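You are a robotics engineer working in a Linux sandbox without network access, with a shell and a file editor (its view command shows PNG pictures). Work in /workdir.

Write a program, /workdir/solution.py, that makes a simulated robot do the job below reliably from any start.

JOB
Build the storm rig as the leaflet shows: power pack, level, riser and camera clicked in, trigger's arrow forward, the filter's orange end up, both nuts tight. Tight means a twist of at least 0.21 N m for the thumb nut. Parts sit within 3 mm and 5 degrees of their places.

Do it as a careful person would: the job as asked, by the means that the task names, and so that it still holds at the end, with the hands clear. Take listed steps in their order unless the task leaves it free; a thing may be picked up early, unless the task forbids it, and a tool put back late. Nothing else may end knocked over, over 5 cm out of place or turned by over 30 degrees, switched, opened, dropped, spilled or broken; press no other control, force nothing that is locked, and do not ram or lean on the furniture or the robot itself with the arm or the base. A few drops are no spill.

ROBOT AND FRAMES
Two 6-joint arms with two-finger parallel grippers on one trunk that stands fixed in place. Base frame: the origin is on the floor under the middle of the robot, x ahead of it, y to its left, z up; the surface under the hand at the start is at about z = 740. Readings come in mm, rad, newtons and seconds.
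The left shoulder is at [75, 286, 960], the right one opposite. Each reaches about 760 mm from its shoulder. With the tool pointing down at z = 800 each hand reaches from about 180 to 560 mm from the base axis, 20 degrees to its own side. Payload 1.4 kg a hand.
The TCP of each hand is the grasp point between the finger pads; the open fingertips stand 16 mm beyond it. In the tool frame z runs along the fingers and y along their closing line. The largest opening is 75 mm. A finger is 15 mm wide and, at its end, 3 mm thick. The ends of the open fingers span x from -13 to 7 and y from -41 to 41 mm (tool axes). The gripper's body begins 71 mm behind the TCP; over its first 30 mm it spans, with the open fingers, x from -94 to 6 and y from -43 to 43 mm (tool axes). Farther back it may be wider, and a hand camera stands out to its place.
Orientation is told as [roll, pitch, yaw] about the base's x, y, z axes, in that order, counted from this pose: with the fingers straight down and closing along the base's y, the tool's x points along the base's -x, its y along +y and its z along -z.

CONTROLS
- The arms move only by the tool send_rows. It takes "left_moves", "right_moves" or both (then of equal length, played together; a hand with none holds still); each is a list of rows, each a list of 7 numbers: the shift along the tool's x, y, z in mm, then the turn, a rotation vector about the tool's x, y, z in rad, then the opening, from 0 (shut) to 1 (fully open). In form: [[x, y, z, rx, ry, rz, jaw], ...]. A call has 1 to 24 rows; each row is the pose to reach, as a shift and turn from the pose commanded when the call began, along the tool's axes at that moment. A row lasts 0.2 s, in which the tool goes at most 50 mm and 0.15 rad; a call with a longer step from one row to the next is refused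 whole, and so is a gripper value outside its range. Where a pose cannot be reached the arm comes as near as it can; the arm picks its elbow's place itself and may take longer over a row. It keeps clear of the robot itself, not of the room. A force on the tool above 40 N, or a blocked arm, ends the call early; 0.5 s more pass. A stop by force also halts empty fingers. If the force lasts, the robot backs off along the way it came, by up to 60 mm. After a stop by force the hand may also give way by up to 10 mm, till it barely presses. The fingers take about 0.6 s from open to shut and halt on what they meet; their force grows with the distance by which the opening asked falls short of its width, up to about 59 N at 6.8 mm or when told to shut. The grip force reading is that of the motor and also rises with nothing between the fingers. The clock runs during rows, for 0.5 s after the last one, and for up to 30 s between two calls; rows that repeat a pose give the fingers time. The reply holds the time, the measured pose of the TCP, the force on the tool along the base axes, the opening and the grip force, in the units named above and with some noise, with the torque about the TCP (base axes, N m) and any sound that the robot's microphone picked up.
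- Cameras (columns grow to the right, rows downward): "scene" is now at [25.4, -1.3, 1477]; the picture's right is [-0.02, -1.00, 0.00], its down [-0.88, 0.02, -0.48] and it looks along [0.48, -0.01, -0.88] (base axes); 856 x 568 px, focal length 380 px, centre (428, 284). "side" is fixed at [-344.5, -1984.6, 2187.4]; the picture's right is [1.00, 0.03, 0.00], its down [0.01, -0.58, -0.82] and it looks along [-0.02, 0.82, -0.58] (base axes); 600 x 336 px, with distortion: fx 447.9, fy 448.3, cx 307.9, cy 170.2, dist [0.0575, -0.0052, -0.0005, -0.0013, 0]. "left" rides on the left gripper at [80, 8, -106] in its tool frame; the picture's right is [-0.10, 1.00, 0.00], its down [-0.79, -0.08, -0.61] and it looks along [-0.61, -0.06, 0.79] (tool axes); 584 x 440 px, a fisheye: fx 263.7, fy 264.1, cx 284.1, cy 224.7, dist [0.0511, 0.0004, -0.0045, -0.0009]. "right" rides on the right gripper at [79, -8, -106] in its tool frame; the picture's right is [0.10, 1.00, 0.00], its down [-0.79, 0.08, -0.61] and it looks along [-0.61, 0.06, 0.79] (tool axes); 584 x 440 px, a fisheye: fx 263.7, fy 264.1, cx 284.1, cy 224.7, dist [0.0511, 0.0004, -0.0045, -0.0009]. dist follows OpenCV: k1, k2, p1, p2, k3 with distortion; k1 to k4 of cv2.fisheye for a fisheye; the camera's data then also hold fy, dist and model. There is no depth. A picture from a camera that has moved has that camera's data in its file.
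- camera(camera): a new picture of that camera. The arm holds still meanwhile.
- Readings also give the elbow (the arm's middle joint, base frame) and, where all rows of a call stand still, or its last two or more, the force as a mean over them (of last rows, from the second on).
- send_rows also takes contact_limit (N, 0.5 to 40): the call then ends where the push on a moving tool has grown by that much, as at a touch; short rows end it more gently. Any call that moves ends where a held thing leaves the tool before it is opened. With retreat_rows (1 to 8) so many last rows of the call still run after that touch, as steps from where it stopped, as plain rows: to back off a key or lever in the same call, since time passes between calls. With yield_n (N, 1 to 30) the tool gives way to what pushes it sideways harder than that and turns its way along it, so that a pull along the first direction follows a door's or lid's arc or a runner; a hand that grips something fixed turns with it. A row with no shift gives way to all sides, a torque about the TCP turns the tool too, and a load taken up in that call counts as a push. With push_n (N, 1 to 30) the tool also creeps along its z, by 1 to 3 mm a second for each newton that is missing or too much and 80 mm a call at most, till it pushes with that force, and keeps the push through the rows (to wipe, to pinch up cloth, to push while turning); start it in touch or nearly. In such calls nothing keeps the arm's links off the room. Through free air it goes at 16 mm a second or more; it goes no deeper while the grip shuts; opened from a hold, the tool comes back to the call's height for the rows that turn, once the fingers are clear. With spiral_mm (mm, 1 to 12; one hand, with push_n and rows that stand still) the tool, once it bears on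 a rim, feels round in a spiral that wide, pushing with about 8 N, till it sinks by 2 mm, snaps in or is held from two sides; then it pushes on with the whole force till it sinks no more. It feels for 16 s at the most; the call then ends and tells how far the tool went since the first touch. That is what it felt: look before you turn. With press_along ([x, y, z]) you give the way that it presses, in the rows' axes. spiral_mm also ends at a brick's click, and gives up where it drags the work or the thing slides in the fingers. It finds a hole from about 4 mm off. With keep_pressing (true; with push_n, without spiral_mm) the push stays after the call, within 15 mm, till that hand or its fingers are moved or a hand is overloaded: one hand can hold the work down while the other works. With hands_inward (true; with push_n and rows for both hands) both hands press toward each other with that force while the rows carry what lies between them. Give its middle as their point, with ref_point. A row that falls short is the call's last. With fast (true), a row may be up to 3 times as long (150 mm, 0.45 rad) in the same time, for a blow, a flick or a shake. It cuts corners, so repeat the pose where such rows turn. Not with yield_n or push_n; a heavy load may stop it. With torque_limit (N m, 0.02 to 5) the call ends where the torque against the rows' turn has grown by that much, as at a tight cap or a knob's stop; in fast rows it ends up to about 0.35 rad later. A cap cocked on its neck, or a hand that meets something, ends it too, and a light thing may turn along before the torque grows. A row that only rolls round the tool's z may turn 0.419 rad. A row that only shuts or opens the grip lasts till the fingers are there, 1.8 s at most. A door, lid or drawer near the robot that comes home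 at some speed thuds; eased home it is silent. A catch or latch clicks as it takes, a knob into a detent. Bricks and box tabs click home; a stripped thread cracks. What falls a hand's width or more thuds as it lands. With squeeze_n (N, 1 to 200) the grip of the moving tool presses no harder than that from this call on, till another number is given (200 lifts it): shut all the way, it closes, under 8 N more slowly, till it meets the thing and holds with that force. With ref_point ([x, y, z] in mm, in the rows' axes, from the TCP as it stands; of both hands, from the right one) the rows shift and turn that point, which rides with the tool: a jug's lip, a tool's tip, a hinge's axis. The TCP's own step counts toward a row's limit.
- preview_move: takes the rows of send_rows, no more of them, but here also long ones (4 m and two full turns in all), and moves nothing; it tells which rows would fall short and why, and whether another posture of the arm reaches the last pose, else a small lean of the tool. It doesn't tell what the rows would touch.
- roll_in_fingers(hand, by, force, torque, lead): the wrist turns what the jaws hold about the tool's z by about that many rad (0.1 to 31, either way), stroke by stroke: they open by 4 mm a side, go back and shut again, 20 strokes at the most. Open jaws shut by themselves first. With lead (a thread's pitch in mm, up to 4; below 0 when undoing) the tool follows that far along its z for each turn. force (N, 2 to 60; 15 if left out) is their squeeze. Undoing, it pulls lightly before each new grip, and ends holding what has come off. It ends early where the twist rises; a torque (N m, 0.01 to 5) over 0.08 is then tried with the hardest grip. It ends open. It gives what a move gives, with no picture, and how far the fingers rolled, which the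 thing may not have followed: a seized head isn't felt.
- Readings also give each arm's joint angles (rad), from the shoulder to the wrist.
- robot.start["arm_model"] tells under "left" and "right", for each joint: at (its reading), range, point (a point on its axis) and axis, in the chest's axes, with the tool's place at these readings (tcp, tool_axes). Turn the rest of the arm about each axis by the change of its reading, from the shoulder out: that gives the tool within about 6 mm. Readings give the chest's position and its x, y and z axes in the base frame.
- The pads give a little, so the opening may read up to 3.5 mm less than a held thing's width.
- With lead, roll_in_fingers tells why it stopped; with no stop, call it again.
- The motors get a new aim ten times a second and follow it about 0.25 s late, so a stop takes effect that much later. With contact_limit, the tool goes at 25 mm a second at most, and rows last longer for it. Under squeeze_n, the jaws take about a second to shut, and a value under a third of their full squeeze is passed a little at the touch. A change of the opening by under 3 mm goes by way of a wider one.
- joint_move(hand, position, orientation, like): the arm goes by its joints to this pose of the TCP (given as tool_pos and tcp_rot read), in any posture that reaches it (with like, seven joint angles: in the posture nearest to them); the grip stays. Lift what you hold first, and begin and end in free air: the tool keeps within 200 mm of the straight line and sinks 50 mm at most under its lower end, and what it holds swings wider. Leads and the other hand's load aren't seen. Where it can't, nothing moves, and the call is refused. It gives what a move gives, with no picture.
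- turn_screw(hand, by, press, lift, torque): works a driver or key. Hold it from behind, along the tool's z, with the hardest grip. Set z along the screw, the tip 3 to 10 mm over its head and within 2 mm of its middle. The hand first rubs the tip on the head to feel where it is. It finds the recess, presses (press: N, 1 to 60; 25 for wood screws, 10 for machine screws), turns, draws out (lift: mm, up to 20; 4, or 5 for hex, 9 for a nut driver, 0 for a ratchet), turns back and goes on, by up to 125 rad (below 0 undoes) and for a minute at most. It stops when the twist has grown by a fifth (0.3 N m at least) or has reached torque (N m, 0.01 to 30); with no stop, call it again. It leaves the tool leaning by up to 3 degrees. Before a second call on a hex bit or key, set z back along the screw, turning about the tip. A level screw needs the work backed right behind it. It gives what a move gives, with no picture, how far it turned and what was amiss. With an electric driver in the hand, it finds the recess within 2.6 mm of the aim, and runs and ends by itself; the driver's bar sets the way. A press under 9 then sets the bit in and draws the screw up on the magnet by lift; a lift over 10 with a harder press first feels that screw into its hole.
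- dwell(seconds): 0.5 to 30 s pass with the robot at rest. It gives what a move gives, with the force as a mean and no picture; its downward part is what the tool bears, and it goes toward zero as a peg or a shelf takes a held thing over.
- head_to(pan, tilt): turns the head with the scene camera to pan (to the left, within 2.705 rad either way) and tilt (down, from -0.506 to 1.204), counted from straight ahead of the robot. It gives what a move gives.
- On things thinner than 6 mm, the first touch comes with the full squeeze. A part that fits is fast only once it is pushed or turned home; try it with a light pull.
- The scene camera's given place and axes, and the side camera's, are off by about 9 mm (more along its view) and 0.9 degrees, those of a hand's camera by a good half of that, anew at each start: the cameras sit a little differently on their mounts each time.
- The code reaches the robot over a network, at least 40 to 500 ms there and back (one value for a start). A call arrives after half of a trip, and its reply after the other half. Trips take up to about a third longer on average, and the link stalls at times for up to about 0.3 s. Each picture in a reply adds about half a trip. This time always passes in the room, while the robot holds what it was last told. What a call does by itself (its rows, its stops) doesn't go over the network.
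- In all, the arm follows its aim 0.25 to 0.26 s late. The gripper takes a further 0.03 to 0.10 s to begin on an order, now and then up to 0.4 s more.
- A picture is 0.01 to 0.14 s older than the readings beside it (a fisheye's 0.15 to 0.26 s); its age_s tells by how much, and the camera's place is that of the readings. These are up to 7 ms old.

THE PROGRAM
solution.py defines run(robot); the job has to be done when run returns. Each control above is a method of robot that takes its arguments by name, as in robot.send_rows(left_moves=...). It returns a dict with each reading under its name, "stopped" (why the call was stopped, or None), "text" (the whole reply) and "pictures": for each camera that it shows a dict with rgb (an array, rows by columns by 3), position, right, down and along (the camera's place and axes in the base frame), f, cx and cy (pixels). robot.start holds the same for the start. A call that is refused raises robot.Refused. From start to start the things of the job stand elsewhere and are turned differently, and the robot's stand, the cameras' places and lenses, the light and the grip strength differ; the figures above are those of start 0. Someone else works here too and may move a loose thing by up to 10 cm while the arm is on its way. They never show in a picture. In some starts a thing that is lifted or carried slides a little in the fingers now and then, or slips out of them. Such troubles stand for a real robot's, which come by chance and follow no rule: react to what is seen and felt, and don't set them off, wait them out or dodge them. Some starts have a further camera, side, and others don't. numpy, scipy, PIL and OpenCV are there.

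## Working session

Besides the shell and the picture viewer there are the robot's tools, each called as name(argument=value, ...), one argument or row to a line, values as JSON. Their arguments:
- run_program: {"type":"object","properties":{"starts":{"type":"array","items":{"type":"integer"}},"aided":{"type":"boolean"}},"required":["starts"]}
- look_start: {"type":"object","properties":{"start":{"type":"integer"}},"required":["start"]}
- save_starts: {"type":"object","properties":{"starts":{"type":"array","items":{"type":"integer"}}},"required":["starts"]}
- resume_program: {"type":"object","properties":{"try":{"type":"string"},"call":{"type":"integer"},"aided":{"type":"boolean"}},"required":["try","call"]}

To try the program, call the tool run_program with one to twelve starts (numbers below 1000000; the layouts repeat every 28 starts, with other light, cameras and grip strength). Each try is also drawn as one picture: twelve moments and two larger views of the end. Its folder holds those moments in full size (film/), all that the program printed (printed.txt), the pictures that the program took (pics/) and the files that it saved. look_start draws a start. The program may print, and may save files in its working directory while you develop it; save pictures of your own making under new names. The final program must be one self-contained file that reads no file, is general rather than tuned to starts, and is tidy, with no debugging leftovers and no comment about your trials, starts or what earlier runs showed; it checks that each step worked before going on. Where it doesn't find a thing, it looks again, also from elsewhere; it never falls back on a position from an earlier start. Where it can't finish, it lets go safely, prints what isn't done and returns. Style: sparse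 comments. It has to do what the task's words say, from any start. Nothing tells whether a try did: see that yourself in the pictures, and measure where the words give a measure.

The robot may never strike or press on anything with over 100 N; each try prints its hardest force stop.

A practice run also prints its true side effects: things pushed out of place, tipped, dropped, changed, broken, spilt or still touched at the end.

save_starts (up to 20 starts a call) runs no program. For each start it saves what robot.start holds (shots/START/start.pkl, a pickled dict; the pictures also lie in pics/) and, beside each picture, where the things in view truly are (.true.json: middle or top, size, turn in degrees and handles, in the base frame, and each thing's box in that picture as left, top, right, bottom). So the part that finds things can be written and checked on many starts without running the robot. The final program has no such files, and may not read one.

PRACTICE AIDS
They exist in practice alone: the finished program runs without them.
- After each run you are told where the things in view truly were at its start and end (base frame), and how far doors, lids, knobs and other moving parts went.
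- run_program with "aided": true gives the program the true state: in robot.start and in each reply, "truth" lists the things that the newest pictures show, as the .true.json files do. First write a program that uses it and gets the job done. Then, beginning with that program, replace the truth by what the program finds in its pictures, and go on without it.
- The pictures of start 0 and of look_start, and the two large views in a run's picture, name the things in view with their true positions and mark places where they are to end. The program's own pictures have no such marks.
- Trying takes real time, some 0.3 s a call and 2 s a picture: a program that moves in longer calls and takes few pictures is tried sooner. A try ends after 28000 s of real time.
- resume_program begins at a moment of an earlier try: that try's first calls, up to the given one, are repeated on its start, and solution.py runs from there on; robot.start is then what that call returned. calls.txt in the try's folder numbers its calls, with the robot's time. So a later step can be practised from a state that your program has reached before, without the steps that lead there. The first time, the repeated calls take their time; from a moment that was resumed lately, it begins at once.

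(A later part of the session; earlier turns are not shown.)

```bash
cd /workdir && ls && wc -l src/*.py
```

```text
dev.py
kin.py
mk.py
mkres.py
mv0.py
pics
rec.py
runs
shots
show.py
solution.py
src
src_026
src_029
start0
tmp
vis.py
   115 src/a_geo.py
   201 src/b_shape.py
   167 src/c_parts.py
   282 src/d_view.py
   119 src/e_arm.py
   134 src/f_belief.py
   518 src/g_plan.py
   389 src/h_eyes.py
   135 src/i_hands.py
   378 src/j_skills.py
   393 src/k_job.py
  2831 total
```

```bash
cd /workdir && cat src/a_geo.py src/b_shape.py src/c_parts.py
```

```text
"""Builds the storm rig with two arms, guided by the head camera and the hand cameras.

Lengths are in mm, angles in rad, poses are 4x4 matrices.
"""
import itertools
import re
from collections import Counter, namedtuple
from dataclasses import dataclass, replace
from functools import lru_cache

import cv2
import numpy as np
from scipy.linalg import block_diag
from scipy.sparse.csgraph import dijkstra
from scipy.spatial.distance import cdist
from scipy.spatial.transform import Rotation

TABLE = 740.0
EX, EY, EZ = np.eye(3)
PI = np.pi


class Setback(Exception):
    """A step did not go as planned; the scene has to be looked at anew."""


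class NoWay(Setback):
    """An arm finds no free way; it has not moved."""


# ---------------------------------------------------------------- geometry

def norm(v):
    return np.linalg.norm(v, axis=-1)


def unit(v):
    return v / (norm(v)[..., None] + 1e-12)


def pose(p=(0, 0, 0), R=np.eye(3)):
    T = np.zeros(np.broadcast_shapes(np.shape(p)[:-1], np.shape(R)[:-2]) + (4, 4))
    T[..., :3, :3], T[..., :3, 3], T[..., 3, 3] = R, p, 1
    return T


def spin(axis, angle):
    i, j = (axis + 1) % 3, (axis + 2) % 3
    T = np.tile(np.eye(4), np.shape(angle) + (1, 1))
    T[..., i, i] = T[..., j, j] = np.cos(angle)
    T[..., j, i], T[..., i, j] = np.sin(angle), -np.sin(angle)
    return T


def inv(T):
    R = np.swapaxes(T[..., :3, :3], -1, -2)
    return pose(-(R @ T[..., :3, 3:])[..., 0], R)


def apply(T, X):
    X = np.asarray(X, float)
    return X @ np.swapaxes(T[..., :3, :3], -1, -2) + (T[..., :3, 3] if X.ndim == 1 else T[..., None, :3, 3])


def twist(v):
    v = np.asarray(v, float)
    return pose(v[..., :3], Rotation.from_rotvec(v[..., 3:].copy()).as_matrix())


def untwist(T):
    return np.concatenate([T[..., :3, 3], Rotation.from_matrix(T[..., :3, :3]).as_rotvec()], -1)


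def adjoint(T):
    R = T[:3, :3]
    return np.block([[R, np.cross(T[:3, 3], R.T).T], [np.zeros((3, 3)), R]])


def raised(T, height):
    return pose(np.multiply.outer(height, EZ)) @ T


def backed(T, distance):
    return T @ pose(np.multiply.outer(distance, -EZ))


def standing(x, y, yaw, z=TABLE):
    return pose(np.stack(np.broadcast_arrays(x, y, z), -1)) @ spin(2, yaw)


def yaw_of(T):
    return np.arctan2(T[..., 1, 0] - T[..., 0, 1], T[..., 0, 0] + T[..., 1, 1])


def lean_of(T):
    return np.arccos(np.clip(T[..., 2, 2], -1, 1))


def wrap(a, period=2 * PI):
    return (a + period / 2) % period - period / 2


def gap(A, B):
    v = untwist(inv(A) @ B)
    return norm(v[..., :3]), norm(v[..., 3:])


def line(A, B, steps):
    return A @ twist(np.outer(np.arange(1, steps + 1) / steps, untwist(inv(A) @ B)))


def grid(*axes):
    return np.stack(np.meshgrid(*axes, indexing='ij'), -1).reshape(-1, len(axes))


# ---------------------------------------------------------------- shapes

FACES = ((0, 3, 2, 1), (4, 5, 6, 7), (0, 1, 5, 4), (1, 2, 6, 5), (2, 3, 7, 6), (3, 0, 4, 7))


def prism(colour, low, high, fillet=0.0):
    return dict(colour=colour, corners=np.array([*low, *high], float), fillet=fillet)


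def box(colour, x, y, z, fillet=0.0, top=None):
    """A span is (from, to), or one number for a width about zero. `top` tapers the box."""
    def ring(x, y, z):
        (x0, x1), (y0, y1) = [sorted(s) if isinstance(s, tuple) else (-s / 2, s / 2) for s in (x, y)]
        return [(x0, y0, z), (x1, y0, z), (x1, y1, z), (x0, y1, z)]
    return prism(colour, ring(x, y, z[0]), ring(*(top or (x, y)), z[1]), fillet)


def rod(colour, diameter, at, span, axis=2, fillet=0.0, bore=0.0):
    centre = np.insert(np.array(at, float), axis, 0)
    return dict(colour=colour, radius=diameter / 2, centre=centre, span=span, axis=axis, fillet=fillet, bore=bore / 2)


def frame(colour, at, inside, outside, z):
    (x, y), (a, b), (c, d) = at, np.divide(inside, 2), np.divide(outside, 2)
    return [box(colour, (x - c, x - a), (y - d, y + d), z), box(colour, (x + a, x + c), (y - d, y + d), z),
            box(colour, (x - a, x + a), (y - d, y - b), z), box(colour, (x - a, x + a), (y + b, y + d), z)]


def prism_planes(corners):
    quads = corners[np.array(FACES)]
    normals = unit(np.cross(quads[:, 2] - quads[:, 0], quads[:, 3] - quads[:, 1]))
    return normals, (normals * quads.mean(1)).sum(1)


def prism_edges(solid, step):
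    corners, r = solid['corners'], solid['fillet']
    normals, _ = prism_planes(corners)
    for f, g in itertools.combinations(range(6), 2):
        shared = sorted(set(FACES[f]) & set(FACES[g]))
        if len(shared) < 2:
            continue
        a, b = corners[shared]
        length = norm(b - a)
        if length > 2 * r + 2.5:
            s = np.arange(r + 1, length - r - 1, step)
            s += (length - r - 1 - s[-1]) / 2
            along, n1, n2 = (b - a) / length, normals[f], normals[g]
            P = a + s[:, None] * along - r * (n1 + n2) / (1 + n1 @ n2)
            yield P, along, n1, n2, r


def rod_edges(solid, step):
    k, r, (lo, hi) = solid['axis'], solid['fillet'], solid['span']
    axis, u, v = np.roll(np.eye(3), -k, 0)
    for radius, out, r in ((solid['radius'], 1, r), (solid['bore'], -1, 0)):
        if radius:
            a = np.linspace(0, 2 * PI, max(12, int(6.3 * radius / step)), endpoint=False)[:, None]
            radial = np.cos(a) * u + np.sin(a) * v
            for end, s in ((lo, -1), (hi, 1)):
                P = solid['centre'] + (radius - r) * radial + (end - s * r) * axis
                yield P, np.cross(axis, radial), out * radial, s * axis, r
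    s = np.arange(lo + 1 + solid['fillet'], hi - 1 - solid['fillet'], step)
    for side in (axis, -axis):
        yield solid['centre'] + s[:, None] * axis, side, np.zeros(3), np.zeros(3), solid['radius']


def block_of(solid):
    """A solid as an obstacle: its frame, half sizes, and the radius of its corners about that frame's z."""
    if 'corners' in solid:
        lo, hi = solid['corners'].min(0), solid['corners'].max(0)
        return pose((lo + hi) / 2), (hi - lo) / 2, 0.0
    axes, r, (lo, hi) = np.roll(np.eye(3), -solid['axis'] - 1, 0).T, solid['radius'], solid['span']
    return pose(solid['centre'] + axes[:, 2] * (lo + hi) / 2, axes), np.array([r, r, (hi - lo) / 2]), r


class Shape:
    """A union of coloured prisms and rods, with sample points along its edges."""

    def __init__(self, solids, step=2.0):
        prisms = [s for s in solids if 'corners' in s]
        self.rods = [s for s in solids if 'radius' in s]
        self.solids = prisms + self.rods
        planes = [prism_planes(s['corners']) for s in prisms]
        self.normals = np.array([p[0] for p in planes]).reshape(-1, 6, 3)
        self.offsets = np.array([p[1] for p in planes]).reshape(-1, 6)
        self.colours = np.array([s['colour'] for s in self.solids], float)
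        rows = []
        for s in self.solids:
            for P, *rest in (prism_edges if 'corners' in s else rod_edges)(s, step):
                rows.append(np.hstack([P, *(np.broadcast_to(c, P.shape) for c in rest[:3]), np.full((len(P), 1), rest[3])]))
        self.edges = np.vstack(rows)
        frames, self.halves, self.radii = (np.array(x) for x in zip(*map(block_of, self.solids)))
        self.to_blocks = inv(frames)
        self.skin = self.cover(frames)
        self.lo, self.hi = self.skin.min(0), self.skin.max(0)
        self.middle = (self.lo + self.hi) / 2
        self.reach = norm(self.hi - self.lo) / 2 + 1

    def cover(self, frames, step=13):
        points = []
        for T, half, r in zip(frames, self.halves, self.radii):
            P = grid(*(np.linspace(-h, h, int(2 * h / step) + 2 + (r > 0)) for h in half))
            P = P[(np.abs(P) > half - 1e-6).any(1)]
            if r:
                P[:, :2] *= r / np.maximum(norm(P[:, :2]), r)[:, None]
            points.append(apply(T, P))
        points = np.vstack(points)
        points = points[self.distance(points) > -0.6]
        return points[np.unique(np.round(points / 5), axis=0, return_index=True)[1]]

    def distance(self, X):
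        """Signed distance from points (n, 3) to the solids' bounding blocks."""
        d = np.abs(apply(self.to_blocks, X)) - self.halves[:, None]
        r = self.radii[:, None]
        a, b = d[..., 0] + r, d[..., 1] + r
        flat = np.hypot(np.maximum(a, 0), np.maximum(b, 0)) + np.minimum(np.maximum(a, b), 0) - r
        up = d[..., 2]
        return (np.hypot(np.maximum(flat, 0), np.maximum(up, 0)) + np.minimum(np.maximum(flat, up), 0)).min(0)

    def cast(self, eye, dirs, shrink=0.0):
        """Distance, solid and surface normal where each ray from `eye` first hits."""
        best, which, normal = np.full(len(dirs), np.inf), np.zeros(len(dirs), int), np.zeros((len(dirs), 3))
        to_middle = self.middle - eye
        near = to_middle @ to_middle - np.maximum(dirs @ to_middle, 0) ** 2 < self.reach ** 2
        near |= norm(to_middle) < self.reach
        if not near.any():
            return best, which, normal
        D = dirs[near]
        rows = np.arange(len(D))
        hits, normals = [], []
        if len(self.normals):
            rate = (D @ self.normals.reshape(-1, 3).T).reshape(len(D), -1, 6)
            t = (self.offsets - shrink - self.normals @ eye) / np.where(np.abs(rate) < 1e-9, 1e-9, rate)
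            enter = np.where(rate <= -1e-9, t, -np.inf)
            first, last = enter.max(2), np.where(rate > -1e-9, t, np.inf).min(2)
            first = np.where((first < last) & (first > 0), first, np.inf)
            s = first.argmin(1)
            hits.append((first[rows, s], s))
            normals.append(self.normals[s, enter[rows, s].argmax(1)])
        for i, s in enumerate(self.rods, len(self.normals)):
            t, n = self.cast_rod(s, eye, D, shrink)
            hits.append((t, np.full(len(D), i)))
            normals.append(n)
        hits = np.array(hits)
        k = hits[:, 0].argmin(0)
        best[near], which[near], normal[near] = hits[k, 0, rows], hits[k, 1, rows], np.array(normals)[k, rows]
        return best, which, normal

    @staticmethod
    def cast_rod(s, eye, D, shrink):
        k = s['axis']
        flat = 1 - np.eye(3)[k]
        o, d = (eye - s['centre']) * flat, D * flat
        a, b = (d * d).sum(1) + 1e-12, d @ o

        def wall(radius):
            root = np.sqrt(np.maximum(b * b - a * (o @ o - radius ** 2), 0))
            return (-b - root) / a, (-b + root) / a
        rate = np.where(np.abs(D[:, k]) < 1e-9, 1e-9, D[:, k])
        caps = (np.array([s['span'][0] + shrink, s['span'][1] - shrink])[:, None] - eye[k]) / rate
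        t0, t1 = wall(s['radius'] - shrink)
        first, last = np.maximum(t0, caps.min(0)), np.minimum(t1, caps.max(0))
        side = np.where(t0 > caps.min(0), 1.0, 0.0)
        if s['bore']:
            h0, h1 = wall(s['bore'] + shrink)
            inside = (first > h0) & (first < h1)
            first, side = np.where(inside, h1, first), np.where(inside, -1.0, side)
        normal = np.where(side[:, None] != 0, side[:, None] * unit(o + first[:, None] * d),
                          -np.sign(rate)[:, None] * np.eye(3)[k])
        return np.where((first < last) & (first > 0), first, np.inf), normal

    def outline(self, eye):
        """The edge points as seen from `eye`: place, tangent, rounding, and whether each can show."""
        E = self.edges
        P, T, n1, n2, r = E[:, :3], E[:, 3:6], E[:, 6:9], E[:, 9:12], E[:, 12]
        view = unit(eye - P)
        f1, f2 = (n1 * view).sum(1), (n2 * view).sum(1)
        across = unit(np.cross(T, view))
        across *= np.where(((n1 + n2) * across).sum(1) < 0, -1, 1)[:, None]
        contour = f1 * f2 <= 0
        keep = contour | ((f1 > 0) & (r < 1.2))
        P = P + r[:, None] * np.where(contour[:, None], across, unit(n1 + n2))
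        return P, T, np.where(n1.any(1), r, 0), keep

    def lying(self, bearing, angle):
        """Its pose on level ground, over the origin, when the side at this bearing and angle from -z is down."""
        T, rims = spin(1, angle) @ spin(2, -bearing), self.edges[self.edges[:, 6:9].any(1)]
        return pose(-np.r_[apply(T, self.middle)[:2], (apply(T, rims[:, :3])[:, 2] - rims[:, 12]).min()]) @ T


class Balls:
    """A union of balls (x, y, z, radius), as an obstacle."""

    def __init__(self, balls):
        self.X, self.r = balls[:, :3], balls[:, 3]
        self.lo, self.hi = (self.X - self.r[:, None]).min(0), (self.X + self.r[:, None]).max(0)

    def distance(self, X):
        return (cdist(X, self.X) - self.r).min(1)


# ---------------------------------------------------------------- the kit

# Colours of level faces against the table's, and how bright upright faces are against level ones.
BLACK, SHINY_BLACK, HOLE = (0.26, 0.26, 0.26, 0.62), (0.3, 0.26, 0.18, 0.6), (0.13, 0.12, 0.12, 1)
GREY, SCREEN, SLATE = (0.5, 0.51, 0.53, 0.62), (0.5, 0.52, 0.52, 0.62), (0.55, 0.64, 0.7, 0.7)
SILVER, BRASSY, STEEL = (0.88, 0.87, 0.85, 0.77), (1.0, 0.9, 0.6, 0.7), (0.72, 0.71, 0.71, 1)
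WHITE, PAPER, CLEAR = (1.1, 1.09, 1.05, 0.85), (1.25, 1.22, 1.18, 1), (0.85, 0.82, 0.78, 1)
YELLOW, ORANGE, AMBER = (1.13, 0.91, 0.3, 0.65), (1.25, 0.66, 0.34, 0.56), (0.66, 0.3, 0.14, 1)
RED, DARK_RED, LIME = (1.0, 0.36, 0.33, 0.6), (0.29, 0.05, 0.04, 1), (1.1, 1.22, 0.48, 0.7)
GREEN, BLUE, MIRROR = (0.46, 0.82, 0.55, 0.6), (0.35, 0.54, 0.79, 0.61), (0.88, 0.88, 0.88, 0.93)
ALONG_Y, ALONG_X = (0, PI), (PI / 2, -PI / 2)
ENDS, SIDES, FLAT = [(0, 0), (0, 180)], [(0, 90), (180, 90), (90, 90), (-90, 90)], [(90, 90)]
TILTS = np.radians([-25, -12, 0, 10, 20, 30, 38, 44, 50, 60, 70, 80])


@dataclass(eq=False)
class Grip:
    """The tool's pose in a part's frame. Only a fine grip serves to put the part into its seat.

    The fingers close on the part turned by `skew`, which it loses as it settles between the pads.
    """
    T: np.ndarray
    width: float
    fine: bool
    cost: float
    skew: tuple = (0, 0, 0)

    def closing(self):
        return replace(self, T=self.T @ pose(8 * EZ) @ twist((0, 0, 0, *self.skew)) @ pose(-8 * EZ), skew=(0, 0, 0))


def grip(point, closings, width, cost=0.0, tilts=TILTS):
    """Ways to take a part with the fingertips at `point`. A cost of 3 or more means: for shifting it only."""
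    closing, tilt = grid(closings, tilts).T
    T = pose(point) @ spin(2, closing) @ spin(0, PI) @ spin(2, PI) @ spin(1, -tilt) @ pose((0, 0, -8))
    return [Grip(t, width, cost < 3, cost + a * a * (1 if a > 0 else 3)) for t, a in zip(T, tilt)]


def shows_foot(grip):
    x, _, z = inv(grip.T)[:3, 3] - (80, 0, -106)
    return x < 0.04 * z


class Kind:
    """A sort of thing. Its grips are given but for its symmetry.

    turns: how many turns about z leave it the same (0: round); entry: where it begins to enter its seat;
    lift: how high it comes free; drop: how far over its seat the fingers have to leave it;
    top: where fingertips can press it home; clicks: whether it has to click in;
    falls: how it can lie after a fall, in degrees as for Shape.lying.
    """

    def __init__(self, name, solids, turns=1, grips=(), entry=0.0, lift=10.0, drop=0.0, mass=0.05, top=None,
                 clicks=False, falls=()):
        self.name, self.shape, self.mass, self.top, self.clicks = name, Shape(solids), mass, top, clicks
        self.rests = [self.shape.lying(*np.radians(fall)) for fall in falls]
        self.grips = [replace(g, cost=g.cost + 2 * (not shows_foot(g))) for g in grips]
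        self.lift, self.drop = lift, drop
        self.entry = entry * EZ if np.isscalar(entry) else np.array(entry, float)
        self.round, self.period = not turns, 2 * PI / (turns or 24)
        self.twins = spin(2, np.arange(turns or 24) * self.period)


def plate_solids():
    solids = [box(YELLOW, 250, 170, (4, 9)), rod(SHINY_BLACK, 26, (88, -64), (9, 16), bore=18.7)]
    for s in (-1, 1):
        solids += frame(SHINY_BLACK, (97 * s, -20), (17, 17), (23.6, 23.6), (9, 41))
        solids.append(rod(BRASSY, 8, (92 * s, 52), (9, 34.5), fillet=1.3))
    return (solids + frame(SHINY_BLACK, (0, 58), (73, 41), (77.4, 44.8), (9, 21.8))
            + frame(SHINY_BLACK, (0, -8), (37.4, 47.4), (44.8, 54.8), (9, 22.7)))


def camera_solids():
    return [box(BLACK, 123, (10, 51.5), (8.8, 62.4), 2), box(SILVER, 123, (10, 51.5), (62.4, 78), 1.5),
            rod(BLACK, 58.8, (0, 42), (-50, 8), 1), rod(SILVER, 58.8, (0, 42), (8, 10), 1),
            box(BLACK, 70, (-52, -50), (8, 78)), box(BLACK, (-61.1, -37.9), (-5.7, 14), (11.7, 62.8), 5),
            rod(BLACK, 20, (39.9, 31.8), (78, 83.5)), rod(BLACK, 18, (-32, 33.7), (78, 83.5)),
            rod(RED, 8.8, (-51, 21.7), (78, 81)), box(SILVER, 38, (11, 50.5), (78, 90), top=(30, (18.8, 51.5))),
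            box(SILVER, (6, 12), (22.8, 46.6), (90, 96.8)), box(SILVER, (-12, -6), (22.8, 46.6), (90, 96.8)),
            box(SCREEN, (-42.3, 35.2), (50.5, 51.8), (13.9, 58.3)), box(BLACK, 21.8, (48.5, 52), (70.1, 85.7)),
            box(BLACK, 36.5, (-9.7, 44), (0, 8))]


def holder_solids():
    solids = [box(GREY, 84, (3.6, 11.5), (77, 83)), box(PAPER, 24.2, (5, 10.2), (82, 83.1)),
              box(GREY, 82, (-11.4, 3.2), (0, 3.3))]
    for s in (-1, 1):
        solids.append(box(GREY, (38.4 * s, 42 * s), (-11.4, 11.5), (0, 82)))
        solids += [box(GREY, (x * s, 42 * s), y, (0, 82))
                   for x, y in ((31.1, (8.8, 11.5)), (32.1, (3.6, 6.2)), (32.1, (-5.6, 0.4)), (32.1, (-11.4, -8.6)))]
    return solids


ARROW = [[(-0.05, -15, z), (0.05, -15, z), (6.1, -4.9, z), (-6.1, -4.9, z)] for z in (29, 30.1)]
POST_SOLIDS = [box(STEEL, 16, 16, (0, 186)), rod(SILVER, 8, (0, 0), (186, 204), fillet=1)]

PLATE = Kind('ground plate', plate_solids(), 1,
             grip((0, -8, 20), ALONG_X, 44.8, 3) + grip((0, -8, 20), ALONG_Y, 54.8, 3), lift=0, mass=1.1)
LEVEL = Kind('bubble level', [rod(MIRROR, 25, (0, 0), (7, 18.8), fillet=1), rod(MIRROR, 17.5, (0, 0), (0, 7)),
                              rod(LIME, 21, (0, 0), (18, 18.9))], 0,
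             grip((0, 0, 19), [0], 25), entry=7, top=(0, 0, 19), clicks=True, falls=[*ENDS, (0, 62), (0, 90)])
PACK = Kind('power pack', [box(BLACK, 70.6, 38.4, (1.5, 40), 2), box(BLACK, 71, 39, (0, 1.5)),
                           box(GREEN, 66.6, (-14.3, -8.2), (39, 40.1))], 2,
            grip((0, 0, 30), [0], 38.4) + grip((22, 0, 32), ALONG_Y, 38.4, 3) + grip((0, 0, 32), [PI / 2], 70.6, 4),
            entry=13, mass=0.2, top=(0, 0, 40), clicks=True, falls=ENDS + SIDES)
WEIGHT = Kind('round weight', [rod(GREY, 50, (0, 0), (0, 16), fillet=1, bore=10.5),
                               rod(HOLE, 10.5, (0, 0), (0, 15))], 0,
              grip((0, 0, 11.5), [0], 50) + grip((-4, 0, 14), [0], 50, 3, TILTS[4:9]), entry=25.5, drop=1.5,
              mass=0.25, top=(0, 0, 16), falls=[(0, 0), (0, 90)])
RISER = Kind('camera riser', [box(BLUE, 36.3, 46.3, (0, 39.7)), box(BLUE, 48.1, 66, (39.7, 45)),
                              *frame(BLUE, (0, 0), (38.1, 56.3), (48.1, 66), (45, 52)),
                              box(RED, (23, 28), 28, (40.4, 48.5), 0.8)], 1,
             grip((0, 0, 46), ALONG_Y, 66) + [g for s in (-1, 1) for g in grip((14 * s, 0, 47), ALONG_Y, 66, 3)
                                              + grip((0, 26 * s, 47), [-s * PI / 2], 48.1, 3)],
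             entry=13.7, top=(0, 0, 45), clicks=True, falls=[*ENDS, (0, 76), (180, 81), (90, 76), (-90, 76)])
CAMERA = Kind('silver camera', camera_solids(), 1,
              grip((32, 30.7, 66), ALONG_Y, 41.5) + grip((40, 30.7, 64), ALONG_Y, 41.5, 0.5)
              + grip((0, -20, 44), ALONG_X, 58.8, 3) + grip((-28, 30.7, 73), ALONG_Y, 41.5, 3.5), entry=7,
              mass=0.5, top=(0, 30, 96.8), clicks=True,
              falls=[(0, 0), *SIDES, (-90, 166), (-23, 90), (-150, 90)])
TRIGGER = Kind('lightning trigger', [box(ORANGE, 34, (-19.7, 22.5), (6, 30), 2.5), prism(BLACK, *ARROW),
                                     rod(BLACK, 13, (0, 18), (-22.4, -19), 1), box(BLACK, 18, (-7.5, 10.5), (0, 2)),
                                     box(BLACK, 10, (-5, 8), (2, 6))], 1,
               grip((0, 1.4, 20), ALONG_X, 34) + grip((0, 0, 21), ALONG_Y, 45, 3), entry=(0, 22, 0),
               falls=[*ENDS, *SIDES, (0, 37), (180, 37)])
HOLDER = Kind('filter holder', holder_solids(), 1,
              grip((0, 7.5, 82), ALONG_Y, 8) + [g for s in (-1, 1) for g in grip((38 * s, 0, 66), ALONG_Y, 23, 3)
                                                + grip((36.6 * s, 0, 62), ALONG_X, 11, 3.5)], entry=75,
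              top=(0, 7.5, 83), falls=ENDS + SIDES)
DARK_FILTER = Kind('square dark filter', [box(BLACK, 75, 2, (0, 75))], 2,
                   [g for x in (0, -20, 20) for g in grip((x, 0, 71), [0], 2, abs(x) / 20)], entry=79.7, lift=24,
                   drop=22, falls=FLAT)
TALL_FILTER = Kind('tall graduated filter',
                   [box(colour, 75, 2, z) for colour, z in
                    zip(np.linspace(CLEAR, AMBER, 6), itertools.pairwise((0, 42, 47, 52, 57, 63, 100)))], 2,
                   [g for x in (0, -20, 20) for g in grip((x, 0, 94), [0], 2, abs(x) / 20)], entry=79.7, lift=24,
                   top=(0, 0, 100), falls=FLAT)
FILTERS = DARK_FILTER, TALL_FILTER
POST = Kind('roof post', POST_SOLIDS, 4,
            [g for z in (172, 140, 110) for g in grip((0, 0, z), [0], 16, (172 - z) / 200)]
            + grip((-4, 0, 140), [0], 16, 1.5, TILTS[8:]),
            entry=32, lift=34, top=(0, 0, 204), falls=FLAT)
RACKED = *FILTERS, POST
ROOF = Kind('rain roof', [box(SLATE, 230, 160, (0, 3)), box(BLACK, 69, 13.6, (3, 24), 1.5)]
            + [rod(SILVER, 8.5, (97 * s, 0), (2.5, 3.1)) for s in (-1, 1)], 2,
            grip((0, 0, 15), [0], 13.6) + grip((0, 0, 16), [PI / 2], 69, 2), entry=18, falls=ENDS)
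NUT = Kind('thumb nut', [rod(RED, 30, (0, 0), (4.5, 14), fillet=0.7, bore=8.4), rod(RED, 16, (0, 0), (0, 4.5)),
                         rod(DARK_RED, 8.4, (0, 0), (4.5, 13.7))], 0,
           grip((0, 0, 11), [0], 30, 0, [0]) + grip((0, 0, 11.5), [0], 30, 3), entry=15, drop=6,
           falls=[*ENDS, (0, 90)])
FILTER_STAND = Kind('filter stand', [box(WHITE, 111, 64, (0, 5))]
                    + [box(WHITE, 82.8, (17 * s, 24 * s), (5, 21)) for s in (-1, 1)], 2)
POST_STAND = Kind('post stand', [box(WHITE, 115, 37, (0, 5))]
                  + [box(WHITE, (22.6 * s, 47.4 * s), 24.8, (5, 30)) for s in (-1, 1)], 2)
LEAFLET = Kind('leaflet', [prism(PAPER, *[[(x, y + d, z) for x, d in ((-210, 0), (210, 0), (210, 3), (-210, 3))]
                                          for y, z in ((0, 0), (148, 257))])])
SHELF = Shape([box(GREY, (-200, 159), 860, (793, 856))], 50)

# The leaflet's order: part, the step that it sits on (None: the plate), and its place there.
STEPS = [(LEVEL, None, (88, -64, 9)), (PACK, None, (0, 58, 9)),
         (WEIGHT, None, (-92, 52, 9)), (WEIGHT, None, (92, 52, 9)),
         (RISER, None, (0, -8, 9)), (CAMERA, 4, (0, -17.2, 45)), (TRIGGER, 5, (0, 34, 92)),
         (HOLDER, 5, (0, -58.2, 3)), (DARK_FILTER, 7, (0, 1.9, 3.3)), (TALL_FILTER, 7, (0, -7.1, 3.3)),
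         (POST, None, (97, -20, 9)), (POST, None, (-97, -20, 9)), (ROOF, None, (0, -20, 195)),
         (NUT, 12, (97, 0, 3)), (NUT, 12, (-97, 0, 3))]
```

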